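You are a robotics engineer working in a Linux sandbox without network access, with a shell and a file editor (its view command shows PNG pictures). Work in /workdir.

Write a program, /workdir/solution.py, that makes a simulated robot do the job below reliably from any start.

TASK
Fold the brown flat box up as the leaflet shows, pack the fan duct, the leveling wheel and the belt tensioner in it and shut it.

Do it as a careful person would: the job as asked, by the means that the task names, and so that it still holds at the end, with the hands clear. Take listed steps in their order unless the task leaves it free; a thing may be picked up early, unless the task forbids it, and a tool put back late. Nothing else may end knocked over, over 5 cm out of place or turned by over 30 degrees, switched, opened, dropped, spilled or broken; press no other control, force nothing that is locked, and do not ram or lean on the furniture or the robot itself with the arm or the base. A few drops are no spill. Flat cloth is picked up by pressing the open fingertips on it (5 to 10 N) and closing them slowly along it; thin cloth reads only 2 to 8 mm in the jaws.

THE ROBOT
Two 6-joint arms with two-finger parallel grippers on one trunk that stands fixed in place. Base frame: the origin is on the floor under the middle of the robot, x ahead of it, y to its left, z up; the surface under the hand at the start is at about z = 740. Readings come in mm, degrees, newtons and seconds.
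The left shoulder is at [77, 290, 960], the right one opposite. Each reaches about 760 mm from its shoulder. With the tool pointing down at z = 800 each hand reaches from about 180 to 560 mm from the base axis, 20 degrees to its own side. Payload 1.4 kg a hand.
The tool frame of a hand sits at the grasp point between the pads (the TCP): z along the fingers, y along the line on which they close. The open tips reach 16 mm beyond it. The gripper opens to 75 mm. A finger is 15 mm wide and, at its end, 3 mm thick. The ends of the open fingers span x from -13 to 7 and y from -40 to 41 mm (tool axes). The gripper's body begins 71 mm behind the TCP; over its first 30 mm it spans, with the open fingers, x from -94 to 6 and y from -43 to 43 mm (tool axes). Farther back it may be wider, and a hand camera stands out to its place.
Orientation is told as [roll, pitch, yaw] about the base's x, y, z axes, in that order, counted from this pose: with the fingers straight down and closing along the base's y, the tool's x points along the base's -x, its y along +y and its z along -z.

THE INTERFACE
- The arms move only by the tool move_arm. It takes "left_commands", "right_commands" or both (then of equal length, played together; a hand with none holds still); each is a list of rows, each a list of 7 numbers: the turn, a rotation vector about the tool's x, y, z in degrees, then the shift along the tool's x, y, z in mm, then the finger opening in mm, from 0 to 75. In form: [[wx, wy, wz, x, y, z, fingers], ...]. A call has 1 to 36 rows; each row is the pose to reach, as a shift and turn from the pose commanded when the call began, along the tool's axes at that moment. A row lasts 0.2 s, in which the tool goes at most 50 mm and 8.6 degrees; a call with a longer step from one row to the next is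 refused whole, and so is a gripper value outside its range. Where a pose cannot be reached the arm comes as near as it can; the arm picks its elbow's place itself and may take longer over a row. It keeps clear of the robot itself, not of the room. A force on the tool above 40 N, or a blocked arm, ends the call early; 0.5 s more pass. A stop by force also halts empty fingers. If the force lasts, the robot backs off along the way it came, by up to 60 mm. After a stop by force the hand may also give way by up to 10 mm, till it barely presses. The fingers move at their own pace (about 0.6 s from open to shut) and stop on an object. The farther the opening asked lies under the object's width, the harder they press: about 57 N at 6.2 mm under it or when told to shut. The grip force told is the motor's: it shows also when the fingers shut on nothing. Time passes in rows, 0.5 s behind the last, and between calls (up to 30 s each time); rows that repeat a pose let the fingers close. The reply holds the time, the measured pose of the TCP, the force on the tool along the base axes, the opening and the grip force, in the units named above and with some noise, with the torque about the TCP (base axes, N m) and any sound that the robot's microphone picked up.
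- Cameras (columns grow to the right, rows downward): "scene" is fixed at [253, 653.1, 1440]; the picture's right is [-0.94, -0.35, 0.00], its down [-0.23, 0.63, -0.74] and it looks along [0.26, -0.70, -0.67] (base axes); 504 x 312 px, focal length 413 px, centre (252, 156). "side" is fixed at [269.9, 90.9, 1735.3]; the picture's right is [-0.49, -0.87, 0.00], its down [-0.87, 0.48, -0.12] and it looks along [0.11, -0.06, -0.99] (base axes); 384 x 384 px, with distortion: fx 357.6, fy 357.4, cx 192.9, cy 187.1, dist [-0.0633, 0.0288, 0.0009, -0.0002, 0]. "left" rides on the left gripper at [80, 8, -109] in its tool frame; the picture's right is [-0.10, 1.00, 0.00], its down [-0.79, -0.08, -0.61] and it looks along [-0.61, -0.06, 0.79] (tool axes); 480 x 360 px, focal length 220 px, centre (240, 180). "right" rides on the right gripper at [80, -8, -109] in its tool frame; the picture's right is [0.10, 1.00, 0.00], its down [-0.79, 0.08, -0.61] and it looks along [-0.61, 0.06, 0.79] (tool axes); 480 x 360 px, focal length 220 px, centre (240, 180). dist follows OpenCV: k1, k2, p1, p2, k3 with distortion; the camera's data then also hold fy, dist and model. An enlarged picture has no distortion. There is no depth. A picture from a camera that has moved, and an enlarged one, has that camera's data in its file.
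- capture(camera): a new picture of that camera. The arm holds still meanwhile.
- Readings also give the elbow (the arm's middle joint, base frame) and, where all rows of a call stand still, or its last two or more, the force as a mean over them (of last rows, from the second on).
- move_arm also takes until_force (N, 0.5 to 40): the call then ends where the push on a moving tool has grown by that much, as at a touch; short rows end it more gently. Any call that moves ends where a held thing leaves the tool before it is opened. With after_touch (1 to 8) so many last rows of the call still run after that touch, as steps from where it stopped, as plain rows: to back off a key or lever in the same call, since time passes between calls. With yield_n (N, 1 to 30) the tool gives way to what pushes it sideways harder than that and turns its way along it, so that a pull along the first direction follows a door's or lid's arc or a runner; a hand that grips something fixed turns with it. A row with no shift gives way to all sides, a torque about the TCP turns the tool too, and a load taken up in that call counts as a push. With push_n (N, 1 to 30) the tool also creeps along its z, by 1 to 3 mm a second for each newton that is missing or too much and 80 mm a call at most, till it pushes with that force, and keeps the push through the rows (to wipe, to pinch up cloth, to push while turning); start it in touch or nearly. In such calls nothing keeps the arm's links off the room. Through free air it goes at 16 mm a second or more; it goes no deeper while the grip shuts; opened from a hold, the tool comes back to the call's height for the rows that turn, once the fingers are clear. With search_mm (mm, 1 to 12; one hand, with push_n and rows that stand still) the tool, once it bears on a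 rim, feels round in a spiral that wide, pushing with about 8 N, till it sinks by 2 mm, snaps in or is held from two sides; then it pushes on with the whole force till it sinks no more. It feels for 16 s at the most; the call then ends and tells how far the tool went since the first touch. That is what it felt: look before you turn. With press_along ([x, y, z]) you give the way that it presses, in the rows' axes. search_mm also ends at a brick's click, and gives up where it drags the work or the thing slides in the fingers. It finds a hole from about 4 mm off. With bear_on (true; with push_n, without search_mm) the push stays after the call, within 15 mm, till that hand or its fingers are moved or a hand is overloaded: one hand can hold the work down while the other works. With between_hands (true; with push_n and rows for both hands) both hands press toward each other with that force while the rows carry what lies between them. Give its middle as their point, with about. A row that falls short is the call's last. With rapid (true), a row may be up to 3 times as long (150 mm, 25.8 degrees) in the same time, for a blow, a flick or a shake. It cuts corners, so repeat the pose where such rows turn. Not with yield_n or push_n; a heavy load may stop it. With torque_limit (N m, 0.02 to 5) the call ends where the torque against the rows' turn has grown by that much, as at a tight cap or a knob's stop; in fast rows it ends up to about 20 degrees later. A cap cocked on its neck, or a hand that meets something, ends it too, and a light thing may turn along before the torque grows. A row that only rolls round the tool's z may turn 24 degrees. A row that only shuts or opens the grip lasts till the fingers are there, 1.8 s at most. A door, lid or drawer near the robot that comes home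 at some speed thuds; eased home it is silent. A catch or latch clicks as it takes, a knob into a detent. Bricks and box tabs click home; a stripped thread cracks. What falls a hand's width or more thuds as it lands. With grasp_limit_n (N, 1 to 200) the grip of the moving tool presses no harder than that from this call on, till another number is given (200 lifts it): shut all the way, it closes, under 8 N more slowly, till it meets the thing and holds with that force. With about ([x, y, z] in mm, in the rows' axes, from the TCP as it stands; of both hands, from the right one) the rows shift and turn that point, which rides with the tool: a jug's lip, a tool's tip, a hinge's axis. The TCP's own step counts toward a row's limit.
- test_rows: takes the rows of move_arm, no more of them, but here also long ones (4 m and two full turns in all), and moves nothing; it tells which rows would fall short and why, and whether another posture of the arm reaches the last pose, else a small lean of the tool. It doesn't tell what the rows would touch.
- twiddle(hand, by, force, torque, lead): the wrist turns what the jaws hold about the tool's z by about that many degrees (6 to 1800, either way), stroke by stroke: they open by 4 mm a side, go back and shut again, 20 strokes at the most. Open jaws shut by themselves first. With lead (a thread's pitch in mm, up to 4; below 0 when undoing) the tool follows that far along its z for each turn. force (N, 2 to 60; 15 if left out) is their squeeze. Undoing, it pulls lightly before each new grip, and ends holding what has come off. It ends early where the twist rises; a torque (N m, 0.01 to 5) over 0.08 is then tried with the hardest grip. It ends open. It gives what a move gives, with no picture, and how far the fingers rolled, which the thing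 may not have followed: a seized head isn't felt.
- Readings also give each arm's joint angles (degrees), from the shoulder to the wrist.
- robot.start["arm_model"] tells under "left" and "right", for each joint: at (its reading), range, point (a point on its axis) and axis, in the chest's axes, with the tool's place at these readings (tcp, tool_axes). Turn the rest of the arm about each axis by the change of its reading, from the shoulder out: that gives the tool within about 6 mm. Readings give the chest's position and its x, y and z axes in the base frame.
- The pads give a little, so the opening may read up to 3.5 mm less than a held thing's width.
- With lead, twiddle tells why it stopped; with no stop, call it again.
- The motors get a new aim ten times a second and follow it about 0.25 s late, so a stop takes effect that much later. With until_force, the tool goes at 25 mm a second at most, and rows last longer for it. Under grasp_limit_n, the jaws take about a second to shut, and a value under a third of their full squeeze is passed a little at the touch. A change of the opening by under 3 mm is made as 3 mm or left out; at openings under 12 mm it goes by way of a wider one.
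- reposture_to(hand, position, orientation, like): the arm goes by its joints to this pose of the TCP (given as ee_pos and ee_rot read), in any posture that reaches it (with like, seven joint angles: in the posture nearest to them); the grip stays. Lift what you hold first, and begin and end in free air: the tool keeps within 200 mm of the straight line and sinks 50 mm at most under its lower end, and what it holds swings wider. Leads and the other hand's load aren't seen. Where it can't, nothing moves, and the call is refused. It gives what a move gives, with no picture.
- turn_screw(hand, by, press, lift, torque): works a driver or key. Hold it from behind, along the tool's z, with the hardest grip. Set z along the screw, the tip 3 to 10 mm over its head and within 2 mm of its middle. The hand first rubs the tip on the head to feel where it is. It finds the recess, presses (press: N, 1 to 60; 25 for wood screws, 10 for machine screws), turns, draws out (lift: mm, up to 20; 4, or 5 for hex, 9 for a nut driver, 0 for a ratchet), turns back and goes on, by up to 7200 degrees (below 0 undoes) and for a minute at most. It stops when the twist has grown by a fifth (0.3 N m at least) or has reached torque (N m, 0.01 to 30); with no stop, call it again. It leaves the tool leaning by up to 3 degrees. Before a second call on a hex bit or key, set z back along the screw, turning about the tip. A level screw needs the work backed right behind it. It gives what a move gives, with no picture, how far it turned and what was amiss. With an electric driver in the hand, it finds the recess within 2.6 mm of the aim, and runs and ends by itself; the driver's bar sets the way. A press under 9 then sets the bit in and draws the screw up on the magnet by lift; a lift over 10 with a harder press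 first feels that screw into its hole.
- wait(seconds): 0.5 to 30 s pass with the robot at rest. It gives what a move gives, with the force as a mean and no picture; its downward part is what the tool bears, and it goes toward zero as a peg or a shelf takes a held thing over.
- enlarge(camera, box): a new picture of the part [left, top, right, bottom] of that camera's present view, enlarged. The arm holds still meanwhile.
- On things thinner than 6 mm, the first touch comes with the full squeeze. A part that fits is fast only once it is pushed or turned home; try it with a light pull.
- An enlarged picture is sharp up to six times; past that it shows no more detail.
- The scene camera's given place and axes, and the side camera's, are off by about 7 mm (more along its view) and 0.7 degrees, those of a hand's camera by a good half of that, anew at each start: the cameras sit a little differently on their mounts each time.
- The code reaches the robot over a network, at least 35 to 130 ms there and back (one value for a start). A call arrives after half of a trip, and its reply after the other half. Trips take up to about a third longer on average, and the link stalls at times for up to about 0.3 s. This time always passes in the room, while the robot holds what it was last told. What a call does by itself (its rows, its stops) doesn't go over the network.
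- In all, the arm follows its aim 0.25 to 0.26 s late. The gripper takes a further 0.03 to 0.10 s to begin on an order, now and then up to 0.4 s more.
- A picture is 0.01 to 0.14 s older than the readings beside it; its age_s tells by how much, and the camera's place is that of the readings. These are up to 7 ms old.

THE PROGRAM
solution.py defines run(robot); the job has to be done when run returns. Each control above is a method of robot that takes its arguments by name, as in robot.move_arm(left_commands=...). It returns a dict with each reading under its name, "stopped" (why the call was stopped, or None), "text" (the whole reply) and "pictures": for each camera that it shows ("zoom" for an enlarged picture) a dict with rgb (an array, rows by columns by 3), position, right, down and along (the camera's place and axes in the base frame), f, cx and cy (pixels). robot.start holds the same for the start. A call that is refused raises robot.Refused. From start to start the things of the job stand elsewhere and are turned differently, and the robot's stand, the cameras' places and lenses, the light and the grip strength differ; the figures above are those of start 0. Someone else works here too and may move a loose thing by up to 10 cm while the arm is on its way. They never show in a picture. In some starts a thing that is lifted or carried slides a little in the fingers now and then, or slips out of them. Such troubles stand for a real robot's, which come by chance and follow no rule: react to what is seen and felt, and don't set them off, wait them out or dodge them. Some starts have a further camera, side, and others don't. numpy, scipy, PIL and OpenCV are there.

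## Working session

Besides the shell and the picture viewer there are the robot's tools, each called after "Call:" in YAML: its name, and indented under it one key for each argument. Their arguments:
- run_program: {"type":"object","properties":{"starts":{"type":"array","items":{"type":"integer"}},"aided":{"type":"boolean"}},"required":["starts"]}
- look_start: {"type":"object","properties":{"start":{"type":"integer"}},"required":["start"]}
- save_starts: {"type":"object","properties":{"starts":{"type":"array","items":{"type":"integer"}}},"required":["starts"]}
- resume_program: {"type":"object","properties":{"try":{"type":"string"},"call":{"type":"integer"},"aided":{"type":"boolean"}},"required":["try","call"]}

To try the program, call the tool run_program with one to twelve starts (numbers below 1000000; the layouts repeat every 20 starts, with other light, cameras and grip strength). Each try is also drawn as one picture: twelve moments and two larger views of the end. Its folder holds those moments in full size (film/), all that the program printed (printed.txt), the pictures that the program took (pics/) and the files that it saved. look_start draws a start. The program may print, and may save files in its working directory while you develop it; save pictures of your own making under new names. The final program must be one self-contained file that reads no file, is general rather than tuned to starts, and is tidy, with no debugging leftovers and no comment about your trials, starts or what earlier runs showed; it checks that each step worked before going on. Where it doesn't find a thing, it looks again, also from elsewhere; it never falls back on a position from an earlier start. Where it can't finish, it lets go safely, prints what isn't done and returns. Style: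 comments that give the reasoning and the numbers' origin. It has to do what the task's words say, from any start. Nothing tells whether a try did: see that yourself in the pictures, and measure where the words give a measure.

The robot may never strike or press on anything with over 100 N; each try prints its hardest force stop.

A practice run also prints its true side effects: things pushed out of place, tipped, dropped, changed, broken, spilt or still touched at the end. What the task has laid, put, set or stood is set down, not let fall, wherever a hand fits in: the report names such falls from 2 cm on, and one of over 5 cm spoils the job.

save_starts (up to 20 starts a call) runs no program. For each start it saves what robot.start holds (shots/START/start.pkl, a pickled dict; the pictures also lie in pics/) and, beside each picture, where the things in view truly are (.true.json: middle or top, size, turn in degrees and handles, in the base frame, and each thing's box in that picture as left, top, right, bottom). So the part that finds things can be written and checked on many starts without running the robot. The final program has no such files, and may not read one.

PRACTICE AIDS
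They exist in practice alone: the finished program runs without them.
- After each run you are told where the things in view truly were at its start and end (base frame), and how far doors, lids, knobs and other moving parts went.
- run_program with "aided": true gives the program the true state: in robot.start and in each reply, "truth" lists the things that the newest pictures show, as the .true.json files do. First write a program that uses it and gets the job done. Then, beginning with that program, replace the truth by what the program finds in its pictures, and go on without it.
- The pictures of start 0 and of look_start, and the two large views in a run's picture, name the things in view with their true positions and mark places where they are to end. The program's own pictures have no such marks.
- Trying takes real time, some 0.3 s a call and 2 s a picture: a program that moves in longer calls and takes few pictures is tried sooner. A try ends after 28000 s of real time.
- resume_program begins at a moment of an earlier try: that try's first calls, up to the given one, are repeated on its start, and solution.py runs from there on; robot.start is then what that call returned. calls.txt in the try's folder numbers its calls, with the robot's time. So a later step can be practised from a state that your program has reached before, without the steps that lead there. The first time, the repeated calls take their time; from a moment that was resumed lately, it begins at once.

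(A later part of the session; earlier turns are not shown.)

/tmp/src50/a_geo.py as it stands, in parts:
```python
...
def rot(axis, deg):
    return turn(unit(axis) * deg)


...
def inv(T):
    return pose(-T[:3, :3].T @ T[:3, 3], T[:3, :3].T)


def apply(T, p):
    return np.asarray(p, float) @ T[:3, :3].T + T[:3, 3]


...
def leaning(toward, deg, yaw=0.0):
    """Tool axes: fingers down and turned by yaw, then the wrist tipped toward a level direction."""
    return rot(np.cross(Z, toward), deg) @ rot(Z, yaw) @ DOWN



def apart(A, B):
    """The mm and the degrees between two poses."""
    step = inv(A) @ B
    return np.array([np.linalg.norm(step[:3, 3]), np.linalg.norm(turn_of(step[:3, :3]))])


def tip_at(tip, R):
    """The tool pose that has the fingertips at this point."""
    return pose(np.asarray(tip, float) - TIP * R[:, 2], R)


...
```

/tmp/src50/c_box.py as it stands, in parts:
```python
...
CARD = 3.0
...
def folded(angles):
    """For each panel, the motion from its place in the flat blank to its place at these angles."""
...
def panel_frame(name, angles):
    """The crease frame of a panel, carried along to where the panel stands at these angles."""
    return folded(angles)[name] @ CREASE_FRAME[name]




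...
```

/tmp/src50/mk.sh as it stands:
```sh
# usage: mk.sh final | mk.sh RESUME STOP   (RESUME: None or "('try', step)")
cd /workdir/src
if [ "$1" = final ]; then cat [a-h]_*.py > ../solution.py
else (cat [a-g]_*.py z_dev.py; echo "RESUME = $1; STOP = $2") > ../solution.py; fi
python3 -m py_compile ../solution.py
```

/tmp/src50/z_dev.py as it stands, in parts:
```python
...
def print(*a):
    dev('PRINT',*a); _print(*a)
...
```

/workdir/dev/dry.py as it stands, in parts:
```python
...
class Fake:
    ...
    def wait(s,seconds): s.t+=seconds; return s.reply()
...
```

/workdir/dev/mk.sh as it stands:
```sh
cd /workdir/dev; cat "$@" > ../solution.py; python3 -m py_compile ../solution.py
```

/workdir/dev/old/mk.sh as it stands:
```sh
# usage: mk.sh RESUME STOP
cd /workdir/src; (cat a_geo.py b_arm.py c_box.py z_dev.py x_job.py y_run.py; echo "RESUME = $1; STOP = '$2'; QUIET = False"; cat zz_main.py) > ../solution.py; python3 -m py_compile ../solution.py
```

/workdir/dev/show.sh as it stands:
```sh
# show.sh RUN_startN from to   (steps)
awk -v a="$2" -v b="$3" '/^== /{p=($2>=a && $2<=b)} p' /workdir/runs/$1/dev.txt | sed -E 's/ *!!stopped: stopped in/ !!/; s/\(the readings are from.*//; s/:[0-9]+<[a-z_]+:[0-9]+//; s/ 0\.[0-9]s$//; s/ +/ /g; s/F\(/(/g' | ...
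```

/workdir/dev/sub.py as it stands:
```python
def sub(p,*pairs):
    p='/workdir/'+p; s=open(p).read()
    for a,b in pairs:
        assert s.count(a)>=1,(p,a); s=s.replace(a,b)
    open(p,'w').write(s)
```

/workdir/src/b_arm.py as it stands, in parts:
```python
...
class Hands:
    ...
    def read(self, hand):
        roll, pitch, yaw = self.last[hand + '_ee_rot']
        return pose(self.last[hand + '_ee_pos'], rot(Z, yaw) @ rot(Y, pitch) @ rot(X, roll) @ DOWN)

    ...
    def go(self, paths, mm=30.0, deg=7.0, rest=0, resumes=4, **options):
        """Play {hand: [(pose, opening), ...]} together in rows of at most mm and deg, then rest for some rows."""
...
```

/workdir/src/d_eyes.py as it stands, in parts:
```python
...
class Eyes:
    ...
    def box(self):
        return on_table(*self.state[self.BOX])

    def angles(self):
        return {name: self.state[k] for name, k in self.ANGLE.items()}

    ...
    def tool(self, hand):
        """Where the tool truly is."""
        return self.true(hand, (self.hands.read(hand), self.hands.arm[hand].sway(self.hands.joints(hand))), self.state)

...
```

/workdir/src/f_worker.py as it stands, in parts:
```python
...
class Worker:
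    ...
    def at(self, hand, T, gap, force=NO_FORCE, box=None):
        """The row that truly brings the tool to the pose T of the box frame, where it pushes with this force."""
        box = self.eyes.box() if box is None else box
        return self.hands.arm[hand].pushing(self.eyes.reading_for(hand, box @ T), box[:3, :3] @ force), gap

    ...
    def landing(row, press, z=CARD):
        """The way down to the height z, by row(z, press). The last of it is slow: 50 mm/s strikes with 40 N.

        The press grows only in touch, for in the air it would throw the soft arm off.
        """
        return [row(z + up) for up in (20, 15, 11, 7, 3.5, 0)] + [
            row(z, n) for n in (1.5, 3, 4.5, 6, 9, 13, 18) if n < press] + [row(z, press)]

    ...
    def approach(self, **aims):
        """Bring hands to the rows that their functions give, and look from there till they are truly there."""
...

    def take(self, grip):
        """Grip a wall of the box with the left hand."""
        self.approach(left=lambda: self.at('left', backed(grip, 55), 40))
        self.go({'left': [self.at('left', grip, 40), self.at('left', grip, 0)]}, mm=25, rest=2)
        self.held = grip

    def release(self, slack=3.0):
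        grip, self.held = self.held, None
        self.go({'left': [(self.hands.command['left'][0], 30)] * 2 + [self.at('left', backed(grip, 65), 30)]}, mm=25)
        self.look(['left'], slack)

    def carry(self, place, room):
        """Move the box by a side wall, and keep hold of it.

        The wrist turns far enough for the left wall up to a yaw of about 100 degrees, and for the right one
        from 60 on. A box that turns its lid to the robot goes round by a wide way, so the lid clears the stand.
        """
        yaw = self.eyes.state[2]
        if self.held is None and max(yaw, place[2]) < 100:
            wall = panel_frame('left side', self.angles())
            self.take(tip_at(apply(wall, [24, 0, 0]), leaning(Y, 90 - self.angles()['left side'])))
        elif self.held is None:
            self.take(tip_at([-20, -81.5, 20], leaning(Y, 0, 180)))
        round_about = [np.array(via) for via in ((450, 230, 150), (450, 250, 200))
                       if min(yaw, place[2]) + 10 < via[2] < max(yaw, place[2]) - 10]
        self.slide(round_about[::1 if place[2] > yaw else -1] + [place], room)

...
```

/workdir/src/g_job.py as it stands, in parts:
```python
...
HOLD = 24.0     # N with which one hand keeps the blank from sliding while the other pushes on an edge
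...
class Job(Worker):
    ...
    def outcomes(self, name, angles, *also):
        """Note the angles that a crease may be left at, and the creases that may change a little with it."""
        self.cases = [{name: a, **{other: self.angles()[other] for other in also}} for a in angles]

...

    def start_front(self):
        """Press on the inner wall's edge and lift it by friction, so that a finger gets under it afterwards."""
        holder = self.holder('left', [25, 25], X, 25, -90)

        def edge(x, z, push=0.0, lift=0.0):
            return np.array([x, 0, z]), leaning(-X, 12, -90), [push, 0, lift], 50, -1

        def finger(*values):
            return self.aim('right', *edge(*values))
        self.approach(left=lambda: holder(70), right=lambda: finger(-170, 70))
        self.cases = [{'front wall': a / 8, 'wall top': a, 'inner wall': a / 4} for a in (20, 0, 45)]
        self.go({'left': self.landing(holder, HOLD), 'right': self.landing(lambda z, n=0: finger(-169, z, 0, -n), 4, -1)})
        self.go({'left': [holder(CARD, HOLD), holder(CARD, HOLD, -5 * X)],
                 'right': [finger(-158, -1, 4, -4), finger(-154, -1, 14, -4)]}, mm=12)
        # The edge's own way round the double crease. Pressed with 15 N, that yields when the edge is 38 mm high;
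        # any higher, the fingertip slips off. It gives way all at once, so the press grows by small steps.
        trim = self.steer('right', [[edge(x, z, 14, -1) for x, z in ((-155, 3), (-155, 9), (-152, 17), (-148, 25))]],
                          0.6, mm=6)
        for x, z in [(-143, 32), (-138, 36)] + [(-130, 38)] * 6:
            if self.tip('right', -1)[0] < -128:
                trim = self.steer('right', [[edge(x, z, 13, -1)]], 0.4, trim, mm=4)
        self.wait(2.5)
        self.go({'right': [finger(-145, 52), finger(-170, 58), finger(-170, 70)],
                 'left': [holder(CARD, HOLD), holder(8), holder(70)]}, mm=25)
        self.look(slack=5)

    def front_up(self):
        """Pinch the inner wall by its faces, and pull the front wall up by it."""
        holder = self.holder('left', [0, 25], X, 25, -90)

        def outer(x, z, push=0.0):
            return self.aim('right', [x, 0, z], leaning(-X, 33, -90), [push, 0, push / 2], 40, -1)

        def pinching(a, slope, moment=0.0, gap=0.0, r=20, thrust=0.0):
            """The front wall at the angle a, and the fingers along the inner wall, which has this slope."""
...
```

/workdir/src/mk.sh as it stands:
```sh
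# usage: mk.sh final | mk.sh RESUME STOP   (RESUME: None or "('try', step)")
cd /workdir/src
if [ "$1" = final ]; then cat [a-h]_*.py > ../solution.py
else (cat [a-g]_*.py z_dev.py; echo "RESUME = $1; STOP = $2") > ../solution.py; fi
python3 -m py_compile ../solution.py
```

```bash
cd /workdir && cp src/g_job.py dev/x_job_65.py && python3 - <<'E'
t=open('src/g_job.py').read()
a=t.index("    def start_front(self):"); b=t.index("    def front_up(self):")
new='''    def start_front(self):
        """Hold the front wall down and tip the box up on its crease, so that the inner wall's edge stands off the table."""
        holder = self.holder('right', [-90, 0], -X, 38, -90)
        grip = self.side_grip(30, 25)

        def tipped(a):
            """5 N, 96 mm from the crease, bend it and bear the box."""
            hinge = inv(folded({'front wall': a})['front wall'])
            return self.at('left', hinge @ grip, 0, hinge[:3, 2] * min(a / 3, 4))
        self.approach(right=lambda: holder(70))
        self.take(grip)
        self.outcomes('front wall', (14, 0), 'wall top', 'left side', 'left front ear', 'right front ear')
        self.go({'right': self.landing(holder, HOLD)})
        level = self.eyes.tool('left')
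        try:
            self.go({'left': [tipped(a) for a in np.linspace(0, 42, 8)]}, mm=12, rest=1)
            self.wait(3)
        finally:        # whatever happens, the box is set down before it is let go
            reached = apart(level, self.eyes.tool('left'))[1]
            self.go({'left': [tipped(a) for a in np.linspace(reached, 0, 6)[1:]]}, mm=12, rest=1)
        self.go({'right': [holder(CARD, HOLD), holder(8), holder(70)]})
        self.release(slack=5)

'''
t=t[:a]+new+t[b:]
open('src/g_job.py','w').write(t)
exec(open('dev/sub.py').read())
sub('src/f_worker.py',
("""            wall = panel_frame('left side', self.angles())
            self.take(tip_at(apply(wall, [24, 0, 0]), leaning(Y, 90 - self.angles()['left side'])))
""","""            self.take(self.side_grip())
"""),
("""    def take(self, grip):""","""    def side_grip(self, x=0.0, lean=0.0):
        \"\"\"The tool's pose for a grip on the left side, at this x and leaning toward the lid.\"\"\"
        tip = apply(panel_frame('left side', self.angles()), [24, -x, 0])
        return tip_at(tip, leaning(Y, 90 - self.angles()['left side']) @ rot(Y, lean))

    def take(self, grip):"""))
E
python3 - <<'E'
import glob
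for f in sorted(glob.glob('/workdir/src/[a-h]_*.py')): exec(open(f).read())
np.set_printoptions(precision=2,suppress=True)
print(apply(panel_frame('left side',{'left side':72}),[24,-30,0]), (leaning(Y,18)@rot(Y,25))[:,2], inv(folded({'front wall':40})['front wall']))
E
python3 dev/dry.py 0 11 2>&1 | grep -E "##|front wall"
```

```text
[30.   88.92 24.33] [-0.42 -0.28 -0.86] [[  0.77   0.    -0.64 -14.59]
 [  0.     1.     0.     0.  ]
 [  0.64   0.     0.77  43.1 ]
 [  0.     0.     0.     1.  ]]
## 0 t 473 calls 163 pics 91 (370, 135, 108) [15, 24, 15]
## 11 t 491 calls 168 pics 94 (370, 171, 108) [22, 31, 23]
  raise the front wall: [pinching:197] r clamp 2/18;
  lock the front wall: [finger:238] r clamp 1/5;
```

```bash
cd /workdir && sh src/mk.sh "('060_start6', 8)" 10
```

```text
(no output)
```

Call:
resume_program:
  try: "060_start6"
  call: 116
  aided: true

```text
start 6: the program ran to its end; ended at 351 s after 82 calls; force stops 0; side effects: none; picture: runs/066_start6/film.png
truly, at the start (base frame, mm): brown flat box middle [343.0, 132.0, 741.0], turned -84.0 degrees; fan duct middle [331.0, -127.0, 753.0], turned -74.0 degrees; brown flat box inside top [345.0, 132.0, 743.0], turned -84.0 degrees; leveling wheel middle [410.0, -113.0, 753.0], turned -80.0 degrees; belt tensioner middle [489.0, -100.0, 753.0], turned -88.0 degrees; brown flat box left side middle [333.0, 235.0, 741.0], turned to 0.0 degrees (shut 90.0, open 0.0); brown flat box back wall middle [431.0, 141.0, 741.0], turned to -0.0 degrees (shut 90.0, open 0.0); brown flat box left back ear middle [420.0, 243.0, 741.0], turned to 0.0 degrees (shut 90.0, open 0.0); brown flat box front wall middle [256.0, 123.0, 741.0], turned to -0.0 degrees (shut 90.0, open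 0.0); brown flat box left front ear middle [243.0, 225.0, 741.0], turned to -0.0 degrees (shut 90.0, open 0.0); brown flat box wall top middle [231.0, 121.0, 741.0], turned to -0.0 degrees (shut 90.0, open 0.0); brown flat box right side middle [354.0, 29.0, 741.0], turned to 0.0 degrees (shut 90.0, open 0.0); brown flat box right back ear middle [441.0, 39.0, 741.0], turned to 0.0 degrees (shut 90.0, open 0.0); brown flat box lid middle [514.0, 149.0, 741.0], turned to -0.0 degrees (shut 90.0, open 0.0); brown flat box inner wall middle [206.0, 118.0, 741.0], turned to 0.0 degrees (shut 90.0, open 0.0); brown flat box left lid wing middle [507.0, 242.0, 741.0], turned to 0.0 degrees (shut 90.0, open 0.0)
truly, at the end (base frame, mm): brown flat box middle [359.0, 153.0, 741.0], turned -6.0 degrees; fan duct middle [331.0, -127.0, 753.0], turned -74.0 degrees; brown flat box inside top [359.0, 155.0, 743.0], turned -6.0 degrees; leveling wheel middle [410.0, -113.0, 753.0], turned -80.0 degrees; belt tensioner middle [489.0, -100.0, 753.0], turned -88.0 degrees; spares tray middle [410.0, -113.0, 744.0], turned -80.0 degrees; brown flat box left lid wing middle [286.0, 336.0, 748.0], turned to 1.3 degrees (shut 90.0, open 0.0); brown flat box lid flap middle [387.0, 401.0, 752.0], turned to 0.1 degrees (shut 90.0, open 0.0); brown flat box lid middle [378.0, 323.0, 748.0], turned to -0.6 degrees (shut 90.0, open 0.0); brown flat box left back ear middle [307.0, 234.0, 763.0], turned to 60.9 degrees (shut 90.0, open 0.0); brown flat box back wall middle [369.0, 241.0, 743.0], turned to 3.8 degrees (shut 90.0, open 0.0); brown flat box right lid wing middle [471.0, 315.0, 748.0], turned to 1.2 degrees (shut 90.0, open 0.0); brown flat box wall top middle [351.0, 90.0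, 785.0], turned to 89.0 degrees (shut 90.0, open 0.0); brown flat box front wall middle [351.0, 87.0, 763.0], turned to 89.3 degrees (shut 90.0, open 0.0); brown flat box inner wall middle [352.0, 94.0, 763.0], turned to 90.0 degrees (shut 90.0, open 0.0); brown flat box right front ear middle [406.0, 84.0, 763.0], turned to 89.5 degrees (shut 90.0, open 0.0)
truly, parts that move: brown flat box left side turns from 90 (shut) to 0 (open) degrees: 0 at the start, 0 to 91.8 on the way, 89.1 at the end; brown flat box back wall turns from 90 (shut) to 0 (open) degrees: -0 at the start, -0 to 6 on the way, 3.8 at the end; brown flat box left back ear turns from 90 (shut) to 0 (open) degrees: 0 at the start, 0 to 83.5 on the way, 60.9 at the end; brown flat box front wall turns from 90 (shut) to 0 (open) degrees: -0 at the start, -0.1 to 94.7 on the way, 89.3 at the end; brown flat box left front ear turns from 90 (shut) to 0 (open) degrees: -0 at the start, -0 to 115.6 on the way, 89.5 at the end; brown flat box wall top turns from 90 (shut) to 0 (open) degrees: -0 at the start, -0 to 93 on the way, 89 at the end; brown flat box right side turns from 90 (shut) to 0 (open) degrees: 0 at the start, 0 to 89.4 on the way, 89.1 at the end; brown flat box right back ear turns from 90 (shut) to 0 (open) degrees: 0 at the start, 0 to 85.6 on the way, 84.5 at the end
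```

```bash
cd /workdir; sh dev/show.sh 066_start6 8 10 200 | cut -c1-160
```

```text
== 8 start the front wall (call 116)
117 192 travel R(-90 0 72) g0 (0 -2 -2) 
118 LOOK r [sc 108 n 92 sh 0.92 su 1] at(373 157 84) err(-0 -1 -0)
119 196 travel L(53 102 73) g40 (2 -1 -3) 
120 LOOK l [sc 185 n 184 sh 0.95 su 1] at(373 157 84) err(0 -1 -0)
121 199 take L(30 77 34) g2 (1 1 4) | box(385 149 82 6) LS 71 LBE 48 BW 6
122 202 start_front:1267 R(-93 2 -4) g0 (-1 1 24) | box(385 149 81 0)
123 206 start_front:1270 L(-19 78 91) g2 (3 -1 1) | box(382 133 81 41) FW 41
124 210 start_front:1271 L(-19 78 91) g2 (3 -1 -0) R(-93 2 -4) g0 (-1 1 25) | box(382 133 82 41)
125 213 start_front:1274 L(29 78 33) g2 (1 1 8) | box(385 150 82 0) FW -0 LBE 54
126 215 start_front:1275 R(-89 2 68) g0 (-1 -0 -2) | box(386 150 82 0) FW 8
127 217 release L(27 78 34) g30 (-1 1 0) !!left hand out of reach, approached as far as the arm can: row 1 (row 1: the arm can't take that pose from this postur
128 218 release L(58 108 79) g30 (-2 -1 -3) R(-90 2 68) g0 (-1 1 -2) 
129 LOOK l [sc 182 n 189 sh 0.94 su 9] at(384 151 82) err(1 2 0) FW 14/8 WT 0/1 LS 70/71 LFE 72/73 LBE 83/60 RFE 71/71
== 9 raise the front wall (call 129)
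130 222 travel L(-2 28 75) g0 (1 2 1) R(-152 -0 84) g40 (-2 3 1) 
131 223 anchor 
133 LOOK lr [sc 252 n 259 sh 0.91 su 8] at(386 149 82) err(-1 0 0) LBE 83/60
134 227 front_up:1299 L(1 24 0) g0 (3 -3 22) R(-125 -1 26) g40 (-2 1 1) | FW 16
135 229 front_up:1303 R(-122 -0 36) g2 (-2 2 1) | IW 22 WT 15 FW 18
136 233 front_up:1307 R(-102 2 50) g2 (-15 5 6) | WT 41 FW 29
137 236 front_up:1308 L(1 25 0) g0 (3 -1 23) R(-102 2 50) g2 (-11 -0 6) 
138 241 front_up:1314 R(-61 1 73) g2 (-14 5 -2) | IW -10 WT 6 FW 92 LFE 94 RFE 94 RS 73
139 246 front_up:1316 L(1 25 1) g0 (3 -1 23) R(-61 1 74) g2 (-2 -4 0) | box(385 151 82 0)
140 250 front_up:1318 L(-0 28 6) g0 (1 -3 -2) R(-109 -0 102) g36 (7 -6 0) | IW 2 WT 20 LFE 74 FW 51 RFE 74
141 252 front_up:1321 L(-0 26 69) g0 (-1 0 -1) R(-134 -0 109) g39 (3 -3 -0) 
143 LOOK lr [sc 256 n 261 sh 0.92 su 3] at(386 149 82) err(-2 -1 0) FW 51/51 WT 14/20 IW 8/2 LS 71/71 LFE 72/74 LBE 83/61 RS 78/73 RFE 68/74
== 10 lock the front wall (call 143)
144 255 travel R(-324 13 192) g75 (-3 4 -3) 
146 259 travel L(2 107 77) g40 (1 0 1) 
147 LOOK l [sc 158 n 167 sh 0.91 su 1] at(386 149 82) err(-1 -1 0) WT 14/20 IW 8/2 LBE 83/61 RFE 67/74
148 261 take L(-0 88 25) g2 (-1 -0 0) | box(387 150 82 0)
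149 263 slide L(-5 117 25) g2 (2 -2 0) | box(359 153 84 0)
150 265 release L(0 112 84) g30 (1 -0 -3) 
151 LOOK l [sc 175 n 181 sh 0.92 su 0] at(360 151 84) err(-2 -1 -0) WT 14/20 IW 8/2 LBE 83/61 RFE 68/74
152 269 travel L(26 26 71) g0 (-1 1 1) R(-153 -4 83) g0 (-1 1 0) 
154 LOOK lr [sc 256 n 289 sh 0.85 su 3] at(359 153 84) err(-0 -0 -0) WT 13/20 IW 9/2 LBE 83/61 RFE 68/74
155 273 front_over L(26 26 -0) g0 (3 -2 22) R(-146 -2 34) g20 (1 -0 -0) 
156 275 steer R(-105 -2 73) g58 (-3 3 1) | FW 74 RFE 84 LFE 83
157 276 steer R(-89 -2 68) g58 (-2 2 1) | WT 25 FW 84 RFE 87 LFE 87
158 278 steer R(-74 -1 61) g58 (-1 0 4) | WT 31 IW 6 FW 93 RFE 101 LFE 102
159 279 steer R(-68 -1 49) g58 (-2 2 7) | WT 45 IW 14 LS 76 RFE 110 LFE 110 RS 76
160 281 steer R(-67 -1 45) g58 (-5 2 11) | WT 55 LS 78 RFE 115 LFE 115 RS 78
161 282 steer R(-57 -0 47) g36 (-5 2 14) | WT 63 IW 18 LS 82 RS 82
162 284 front_over R(-55 -0 49) g33 (-6 1 15) 
163 286 front_over R(-55 -0 49) g32 (-5 1 12) | WT 67
164 288 steer R(-69 -3 39) g58 (1 -1 8) | WT 70 LS 85 RS 85
165 290 steer R(-57 -0 38) g36 (-6 2 11) | WT 85 FW 91 RFE 94 BW 2 LFE 108 LS 92 RS 89
166 291 front_over R(-55 0 40) g33 (-5 1 13) 
167 293 front_over R(-52 0 41) g33 (-4 1 10) 
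168 295 steer R(-64 -2 28) g58 (5 -1 4) | WT 90 FW 86 IW 20 LFE 99 RFE 89
169 297 steer R(-58 0 33) g36 (-5 4 6) | WT 93 IW 23 LFE 89 LS 89
170 299 front_over R(-55 3 5) g30 (-1 1 2) | IW 56 FW 88
171 300 front_over R(-54 3 6) g31 (-2 0 0) 
172 302 front_over R(-61 2 8) g15 (-1 1 0) !! row 3 (right hand): the held thing left the tool; the commanded pose is now the measured one | IW 97 WT 74
173 305 front_over L(26 24 -1) g0 (2 -1 25) R(-62 3 8) g15 (3 -2 -1) 
174 306 front_over R(-65 3 8) g9 (0 1 0) | box(359 152 84 0) IW 105 BW 4
175 308 front_over R(-65 3 7) g9 (3 -3 2) 
176 310 front_over R(-66 2 6) g9 (2 -2 7) 
177 312 front_over R(-66 2 5) g9 (-1 1 10) | WT 77
178 313 front_over R(-66 2 4) g9 (0 0 12) | IW 103
179 317 front_over R(-67 7 18) g16 (2 -1 -1) 
180 318 front_over R(-66 7 19) g9 (1 -1 -0) 
181 320 front_over R(-66 6 18) g9 (-0 0 3) 
182 322 front_over R(-67 5 17) g9 (2 -1 9) | WT 79
183 324 front_over R(-67 5 7) g9 (-1 0 9) !!heard: click, click | IW 99 WT 81
184 325 front_over R(-67 5 4) g9 (0 1 13) 
185 327 front_over R(-64 4 12) g20 (2 -3 1) 
186 329 front_over L(27 26 64) g0 (-0 0 -2) R(-64 2 83) g30 (-0 -0 -0) 
188 LOOK lr [sc 255 n 278 sh 0.93 su 2] at(359 150 84) err(-2 -1 -0) FW 89/89 WT 81/81 IW 93/98 LS 87/89 LFE 89/90 LBE 83/61 RS 91/89 RFE 90/90
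189 333 travel R(-322 -6 196) g75 (1 -3 1) 
190 336 travel L(-62 1 93) g75 (6 5 0) 
191 LOOK l [sc 96 n 97 sh 0.99 su 0] at(359 150 84) err(-2 -1 -0) LBE 83/61
192 339 seat_tabs L(-61 -1 48) g75 (-1 -0 14) | FW 90
193 341 seat_tabs L(-61 -0 46) g75 (-1 -1 20) | WT 86 IW 93
194 342 seat_tabs L(-59 2 42) g75 (-1 -2 30) | WT 89 IW 90
195 344 seat_tabs L(-62 -1 102) g75 (-2 -4 -1) | box(359 153 84 0)
196 LOOK l [sc 96 n 97 sh 0.99 su 0] at(359 151 83) err(-2 -0 -1) FW 87/89 WT 82/89 IW 94/90 LS 88/89 LFE 90/90 LBE 83/61 RS 90/89 RFE 90/90
197 348 travel L(258 100 221) g75 (-0 -2 -1) 
198 351 
END {'LS': 89, 'BW': 4, 'LBE': 61, 'FW': 89, 'LFE': 90, 'WT': 89, 'RS': 89, 'RBE': 84, 'LID': -1, 'IW': 90, 'LW': 1, 'RFE': 90, 'RW': 1, 'LF': 0}
```

```bash
cd /workdir && cp src/g_job.py dev/x_job_66_tip.py && cp src/f_worker.py dev/x_worker_66.py && cp dev/x_job_65.py src/g_job.py && python3 - <<'E'
exec(open('dev/sub.py').read())
sub('src/f_worker.py',
("""            self.take(self.side_grip())
""","""            wall = panel_frame('left side', self.angles())
            self.take(tip_at(apply(wall, [24, 0, 0]), leaning(Y, 90 - self.angles()['left side'])))
"""),
("""    def side_grip(self, x=0.0, lean=0.0):
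        \"\"\"The tool's pose for a grip on the left side, at this x and leaning toward the lid.\"\"\"
        tip = apply(panel_frame('left side', self.angles()), [24, -x, 0])
        return tip_at(tip, leaning(Y, 90 - self.angles()['left side']) @ rot(Y, lean))

""",""))
sub('src/g_job.py',("leaning(-X, 12, -90), [push, 0, lift]","leaning(-X, 3, -90), [push, 0, lift]"))
E
sh src/mk.sh "('060_start6', 8)" 8
```

```text
(no output)
```

Call:
resume_program:
  try: "060_start6"
  call: 116
  aided: true

```text
start 6: the program ran to its end; ended at 218 s after 15 calls; force stops 0; side effects: none; picture: runs/067_start6/film.png
truly, at the start (base frame, mm): brown flat box middle [343.0, 132.0, 741.0], turned -84.0 degrees; fan duct middle [331.0, -127.0, 753.0], turned -74.0 degrees; brown flat box inside top [345.0, 132.0, 743.0], turned -84.0 degrees; leveling wheel middle [410.0, -113.0, 753.0], turned -80.0 degrees; belt tensioner middle [489.0, -100.0, 753.0], turned -88.0 degrees; brown flat box left side middle [333.0, 235.0, 741.0], turned to 0.0 degrees (shut 90.0, open 0.0); brown flat box back wall middle [431.0, 141.0, 741.0], turned to -0.0 degrees (shut 90.0, open 0.0); brown flat box left back ear middle [420.0, 243.0, 741.0], turned to 0.0 degrees (shut 90.0, open 0.0); brown flat box front wall middle [256.0, 123.0, 741.0], turned to -0.0 degrees (shut 90.0, open 0.0); brown flat box left front ear middle [243.0, 225.0, 741.0], turned to -0.0 degrees (shut 90.0, open 0.0); brown flat box wall top middle [231.0, 121.0, 741.0], turned to -0.0 degrees (shut 90.0, open 0.0); brown flat box right side middle [354.0, 29.0, 741.0], turned to 0.0 degrees (shut 90.0, open 0.0); brown flat box right back ear middle [441.0, 39.0, 741.0],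 turned to 0.0 degrees (shut 90.0, open 0.0); brown flat box lid middle [514.0, 149.0, 741.0], turned to -0.0 degrees (shut 90.0, open 0.0); brown flat box inner wall middle [206.0, 118.0, 741.0], turned to 0.0 degrees (shut 90.0, open 0.0); brown flat box left lid wing middle [507.0, 242.0, 741.0], turned to 0.0 degrees (shut 90.0, open 0.0)
truly, at the end (base frame, mm): brown flat box middle [372.0, 158.0, 741.0], turned -6.0 degrees; fan duct middle [331.0, -127.0, 753.0], turned -74.0 degrees; brown flat box inside top [372.0, 159.0, 743.0], turned -6.0 degrees; leveling wheel middle [410.0, -113.0, 753.0], turned -80.0 degrees; belt tensioner middle [489.0, -100.0, 753.0], turned -88.0 degrees; spares tray middle [410.0, -113.0, 744.0], turned -80.0 degrees; brown flat box left lid wing middle [297.0, 340.0, 747.0], turned to 1.2 degrees (shut 90.0, open 0.0); brown flat box lid flap middle [397.0, 406.0, 750.0], turned to -0.0 degrees (shut 90.0, open 0.0); brown flat box lid middle [389.0, 328.0, 747.0], turned to -0.7 degrees (shut 90.0, open 0.0); brown flat box inner wall middle [358.0, 22.0, 749.0], turned to -0.2 degrees (shut 90.0, open 0.0); brown flat box left back ear middle [315.0, 230.0, 769.0], turned to 83.5 degrees (shut 90.0, open 0.0); brown flat box wall top middle [360.0, 45.0, 743.0], turned to 12.9 degrees (shut 90.0, open 0.0); brown flat box back wall middle [381.0, 245.0, 743.0], turned to 3.2 degrees (shut 90.0, open 0.0); brown flat box right lid wing middle [482.0, 321.0, 747.0], turned to 1.3 degrees (shut 90.0, open 0.0); brown flat box front wall middle [363.0, 70.0, 742.0], turned to 0.7 degrees (shut 90.0, open 0.0); brown flat box left front ear middle [302.0, 94.0, 769.0], turned to 73.8 degrees (shut 90.0, open 0.0)
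truly, parts that move: brown flat box left side turns from 90 (shut) to 0 (open) degrees: 0 at the start, 0 to 73.9 on the way, 73.9 at the end; brown flat box back wall turns from 90 (shut) to 0 (open) degrees: -0 at the start, -0 to 3.2 on the way, 3.2 at the end; brown flat box left back ear turns from 90 (shut) to 0 (open) degrees: 0 at the start, 0 to 83.5 on the way, 83.5 at the end; brown flat box front wall turns from 90 (shut) to 0 (open) degrees: -0 at the start, -0.1 to 9.4 on the way, 0.7 at the end; brown flat box left front ear turns from 90 (shut) to 0 (open) degrees: -0 at the start, -0 to 73.9 on the way, 73.8 at the end; brown flat box wall top turns from 90 (shut) to 0 (open) degrees: -0 at the start, -0 to 15.4 on the way, 12.9 at the end; brown flat box right side turns from 90 (shut) to 0 (open) degrees: 0 at the start, 0 to 75.2 on the way, 75.2 at the end; brown flat box right back ear turns from 90 (shut) to 0 (open) degrees: 0 at the start, 0 to 85.6 on the way, 85.5 at the end
```

```bash
cd /workdir; sh dev/show.sh 067_start6 8 10 200 | grep -E "steer|:1263|:1272|PRINT|END" | cut -c1-130
```

```text
121 200 start_front:1263 L(25 24 1) g0 (5 -1 23) R(-126 2 3) g52 (-13 -1 4) | box(372 158 84 0)
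122 202 steer R(-121 2 30) g52 (-12 -0 0) | IW 11 WT 12 FW 6
123 203 steer R(-117 2 39) g52 (-5 -6 2) | IW 14 WT 15 FW 9
124 204 steer R(-47 -3 59) g51 (-7 7 1) | FW 1 WT 13 IW -0
125 207 start_front:1272 L(25 24 1) g0 (5 -2 22) R(-39 -7 62) g51 (-1 0 0) 
END {'LS': 74, 'BW': 3, 'LBE': 84, 'FW': 1, 'LFE': 74, 'WT': 13, 'RS': 75, 'RBE': 86, 'LID': -1, 'IW': 0, 'LW': 1, 'RFE': 72, 'RW'
```

```bash
cd /workdir; cat src/mk.sh; wc -l src/*.py; ls runs | tail -20
```

```text
# usage: mk.sh final | mk.sh RESUME STOP   (RESUME: None or "('try', step)")
cd /workdir/src
if [ "$1" = final ]; then cat [a-h]_*.py > ../solution.py
else (cat [a-g]_*.py z_dev.py; echo "RESUME = $1; STOP = $2") > ../solution.py; fi
python3 -m py_compile ../solution.py
  106 src/a_geo.py
  183 src/b_arm.py
   89 src/c_box.py
  360 src/d_eyes.py
   77 src/e_parts.py
  275 src/f_worker.py
  562 src/g_job.py
   15 src/h_run.py
  126 src/z_dev.py
 1793 total
060_start3
060_start31
060_start32
060_start34
060_start5
060_start6
061_start6
062_start15
063_start15
063_start31
063_start40
063_start42
063_start49
063_start53
063_start56
063_start58
064_start15
065_start6
066_start6
067_start6
```

```bash
cd /workdir; cat src/a_geo.py src/b_arm.py
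```

```text
import re
from collections import namedtuple
from contextlib import suppress
from functools import partial

import cv2
import numpy as np
from scipy.optimize import least_squares
from scipy.spatial import ConvexHull
from scipy.spatial.transform import Rotation

X, Y, Z = np.eye(3)
DOWN = np.diag([-1.0, 1.0, -1.0])       # the tool's axes with the fingers straight down
HANDS = ('left', 'right')
OTHER = {'left': 'right', 'right': 'left'}
SIDE = {'left': 1, 'right': -1}
TABLE = 740.0
TIP = 16.0                              # the fingertips lie this far beyond the TCP


class Snag(Exception):
    """A move was cut short or a thing was not where it should be: let go, look and try again."""


class Trouble(Exception):
    """A step did not work, and trying again did not help."""


# ---------------------------------------------------------------- geometry

def unit(v):
    v = np.asarray(v, float)
    return v / np.linalg.norm(v)


def cos_sin(deg):
    return np.cos(np.radians(deg)), np.sin(np.radians(deg))


def turn(vector):
    """Rotation matrix of a rotation vector in degrees."""
    return cv2.Rodrigues(np.radians(np.asarray(vector, float)))[0]


def rot(axis, deg):
    return turn(unit(axis) * deg)


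def turn_of(R):
    """Rotation vector, in degrees, of a rotation matrix."""
    return np.degrees(Rotation.from_matrix(R).as_rotvec())


def pose(p=(0, 0, 0), R=np.eye(3)):
    T = np.eye(4)
    T[:3, :3], T[:3, 3] = R, p
    return T


def inv(T):
    return pose(-T[:3, :3].T @ T[:3, 3], T[:3, :3].T)


def apply(T, p):
    return np.asarray(p, float) @ T[:3, :3].T + T[:3, 3]


def blend(A, B, s):
    return pose(A[:3, 3] + s * (B[:3, 3] - A[:3, 3]), A[:3, :3] @ turn(s * turn_of(A[:3, :3].T @ B[:3, :3])))


def frame(z, x):
    z = unit(z)
    x = unit(np.asarray(x, float) - z * np.dot(x, z))
    return np.column_stack([x, np.cross(z, x), z])


def on_table(x, y, yaw):
    return pose([x, y, TABLE], rot(Z, yaw))


def yaw_of(T):
    return np.degrees(np.arctan2(T[1, 0], T[0, 0]))


def leaning(toward, deg, yaw=0.0):
    """Tool axes: fingers down and turned by yaw, then the wrist tipped toward a level direction."""
    return rot(np.cross(Z, toward), deg) @ rot(Z, yaw) @ DOWN



def apart(A, B):
    """The mm and the degrees between two poses."""
    step = inv(A) @ B
    return np.array([np.linalg.norm(step[:3, 3]), np.linalg.norm(turn_of(step[:3, :3]))])


def tip_at(tip, R):
    """The tool pose that has the fingertips at this point."""
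    return pose(np.asarray(tip, float) - TIP * R[:, 2], R)


def backed(T, mm):
    return T @ pose([0, 0, -mm])


# ---------------------------------------------------------------- the arms

JOINTS = [0, 1, 3, 4, 5, 6]                         # the third joint never moves
STIFFNESS = np.array([75, 75, 75, 13, 12, 12.0])    # N m/rad: measured torque over lag of each joint


class Arm:
    """Kinematics of one arm, and the command that makes its soft joints give a wanted force."""

    def __init__(self, start, hand):
        model = start['arm_model'][hand]
        self.chest = pose(start['chest position'], np.array(start['chest axes']).T)
        self.zero = self.latest = np.array(model['at'])[JOINTS]
        self.range = np.array(model['range'])[JOINTS] + [2, -2]
        self.range[2, 0] = 36       # with a straighter elbow the hand strays by centimetres from its reading
        self.points = np.array(model['point'])[JOINTS]
        self.axes = np.array([unit(model['axis'][j]) for j in JOINTS])
        self.tool = pose(model['tcp'], frame(model['tool_axes'][2], model['tool_axes'][0]))
        self.shoulder = apply(self.chest, self.points[0])

    def forward(self, q):
        """Tool pose and Jacobian (mm and rad per rad) at the joint angles q."""
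        T, points, axes = self.chest, [], []
        for point, axis, angle in zip(self.points, self.axes, q - self.zero):
            points.append(apply(T, point))
            axes.append(T[:3, :3] @ axis)
            R = turn(axis * angle)
            T = T @ pose(point - R @ point, R)
        T = T @ self.tool
        return T, np.vstack([np.cross(axes, T[:3, 3] - np.array(points)).T, np.array(axes).T])

    def solve(self, T, q, lever=200.0):
        """Joint angles for the pose T, starting from q, and by how many mm they miss it (a radian counts as lever)."""
        weight = np.array([1, 1, 1, lever, lever, lever])
        for _ in range(60):
            now, J = self.forward(q)
            error = np.r_[T[:3, 3] - now[:3, 3], np.radians(turn_of(T[:3, :3] @ now[:3, :3].T))] * weight
            J = J * weight[:, None]
            for _ in range(3):      # a joint that would go past its stop is left out, and the others make up for it
                step = np.degrees(np.linalg.solve(J.T @ J + 25 * np.eye(6), J.T @ error))
                J[:, np.where(step < 0, q <= self.range[:, 0], q >= self.range[:, 1])] = 0
            if np.abs(step).max() < 0.01:
                break
            q = np.clip(q + step * min(1, 20 / np.abs(step).max()), self.range[:, 0], self.range[:, 1])
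        return q, np.linalg.norm(error)

    def nearest(self, T, q):
        """Like solve; but out of reach the tool leans rather than misses its place."""
        q, miss = self.solve(T, q)
        return (self.solve(T, q, 40.0)[0] if miss > 0.3 else q), miss

    def posture(self, T):
        """Elbow-up joint angles for the pose T, or for the nearest pose that they allow."""
        found = [self.nearest(T, self.latest)]
        if found[0][1] > 0.3:
            wrist = apply(T, [-44, 0, -200]) - self.shoulder
            heading = -np.degrees(np.arctan2(wrist[1], wrist[0]))
            found += [self.nearest(T, np.array([heading, 20, 88, 70, 90, roll])) for roll in (70, -70)]
        self.latest = min(found, key=lambda one: round(one[1] / 3))[0]
        return self.latest

    def sway(self, q):
        """Shift (mm) and turn (degrees) of the tool for each of its errors.

        They are: a degree in each joint, a mm along each axis at the arm's foot, and a mm and a degree
        along each axis at the tool.
        """
        J = self.forward(q)[1]
        return np.c_[np.r_[np.radians(J[:3]), J[3:]], np.eye(6, 3), np.eye(6)]

    def pushing(self, T, force):
        """The pose to command so that the tool rests at T while its tips push with this force."""
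        q = self.posture(T)
        torque = self.forward(q)[1].T @ np.r_[force, np.cross(TIP * T[:3, 2], force)] / 1000
        return self.forward(q + np.degrees(torque / STIFFNESS))[0]


class Hands:
    """Moves both hands through absolute poses and keeps the last readings."""

    def __init__(self, robot):
        self.robot, self.last = robot, robot.start
        self.arm = {h: Arm(robot.start, h) for h in HANDS}
        self.command = {h: (self.read(h), self.gap(h)) for h in HANDS}
        self.adrift = set()     # the hands whose commanded pose is not known exactly
        self.clicks = 0

    def read(self, hand):
        roll, pitch, yaw = self.last[hand + '_ee_rot']
        return pose(self.last[hand + '_ee_pos'], rot(Z, yaw) @ rot(Y, pitch) @ rot(X, roll) @ DOWN)

    def joints(self, hand):
        return np.array(self.last[hand + '_joint angles'])[JOINTS]

    def gap(self, hand):
        return self.last[hand + '_finger_gap']

    def keep(self, reply):
        self.last = reply
        self.clicks += str(reply.get('heard')).count('click')

    def wait(self, seconds):
        self.keep(self.robot.wait(seconds=seconds))

    def go(self, paths, mm=30.0, deg=7.0, rest=0, resumes=4, **options):
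        """Play {hand: [(pose, opening), ...]} together in rows of at most mm and deg, then rest for some rows."""
        reachable = {h: self.within_reach(h, r) for h, r in self.in_steps(paths, mm, deg).items()}
        # Near a straight elbow a short way takes a wide swing of the joints; at over 7 degrees a row the arm sways.
        swings = np.max([swing for _, swing in reachable.values()], axis=0)
        rows = self.in_steps({h: r for h, (r, _) in reachable.items()}, 49, 8.4, np.ceil(swings / 7))
        rows = {h: r + r[-1:] * rest for h, r in rows.items()}
        count = max(map(len, rows.values()))
        for first in range(0, count, 36):
            commands = {h + '_commands': [self.row(h, *row) for row in r[first:first + 36]] for h, r in rows.items()}
            self.keep(self.robot.move_arm(**commands, **options))
            short = {key.split()[0]: text for key, text in self.last.items() if 'out of reach' in key}
            trouble = self.last['stopped'] or ' '.join(short.values())
            named = re.search(r'row (\d+)', trouble)
            last = min(first + (int(named.group(1)) if named else 36), count) - 1
            self.command.update({h: r[last] for h, r in rows.items()})
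            if not trouble:
                continue
            ahead = {h: rows[h][last:] if h in rows else [self.command[h]] for h in HANDS}
            if self.last['stopped']:
                # A stop makes the measured poses the commanded ones, for both hands. Card that slides off a
                # finger gives a stop, too; then the move goes on, and the look after it tells what came of it.
                slight, reset = 'left the tool' in trouble, HANDS
            else:
                slight = all(float(miss) < 9 for miss in re.findall(r'([\d.]+) (?:mm|degrees)', trouble))
                reset = () if slight else short
                self.adrift.update(short)
            self.command.update({h: (self.read(h), self.command[h][1]) for h in reset})
            if not (slight and resumes):
                raise Snag(trouble)
            return self.go(ahead, mm, deg, 0, resumes - 1, **options)

    def anchor(self, hand):
        """Rows are relative, so one that fell short leaves an offset. This takes it out; call it in free air."""
        if hand in self.adrift:
            T = self.command[hand][0]
            with suppress(self.robot.Refused):
                self.keep(self.robot.reposture_to(
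                    hand=hand, position=T[:3, 3].tolist(), like=self.last[hand + '_joint angles'],
                    orientation=Rotation.from_matrix(T[:3, :3] @ DOWN).as_euler('xyz', degrees=True).tolist()))
                self.adrift.remove(hand)

    def in_steps(self, paths, mm, deg, least=None):
        """The paths cut into rows of at most mm and deg, equally many for each hand."""
        count = max(map(len, paths.values()))
        paths = {h: [self.command[h]] + p + p[-1:] * (count - len(p)) for h, p in paths.items()}
        rows = {h: [] for h in paths}
        for i, n in enumerate(np.ones(count) if least is None else least):
            n = int(max(1, n, *(np.ceil(max(apart(p[i][0], p[i + 1][0]) / [mm, deg])) for p in paths.values())))
            for h, p in paths.items():
                (A, a), (B, b) = p[i:i + 2]
                rows[h] += [(blend(A, B, k / n), a + (b - a) * k / n) for k in range(1, n + 1)]
        return rows

    def within_reach(self, hand, rows):
        """The rows, each moved to the nearest pose that the joints allow; and how far each swings the upper arm."""
        arm, out = self.arm[hand], []
        joints = [arm.nearest(self.command[hand][0], self.joints(hand))[0]]
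        for T, gap in rows:
            q, miss = arm.nearest(T, joints[-1])
            out.append((arm.forward(q)[0] if miss > 0.3 else T, gap))
            joints.append(q)
        return out, np.abs(np.diff(joints, axis=0))[:, :3].max(1)

    def row(self, hand, T, gap):
        step = inv(self.command[hand][0]) @ T
        return [float(v) for v in (*turn_of(step[:3, :3]), *step[:3, 3], np.clip(gap, 0, 75))]

    def way_to(self, hand, goal, level):
        """A way up, across at level(x, y) and down to the goal. It is even in the joints, so the wrist unwinds."""
        def raised(T):
            return pose([*T[:2, 3], max(T[2, 3], level(T[:2, 3]))], T[:3, :3])
        arm, (start, gap) = self.arm[hand], self.command[hand]
        if all(apart(start, goal[0]) < [45, 25]):
            return [goal]
        first, last = arm.solve(start, self.joints(hand))[0], arm.posture(goal[0])
        across = [(raised(arm.forward(first + s * (last - first))[0]), gap + s * (goal[1] - gap))
                  for s in np.linspace(0, 1, 7)[1:-1]]
        return [(raised(start), gap)] + across + [goal]
```

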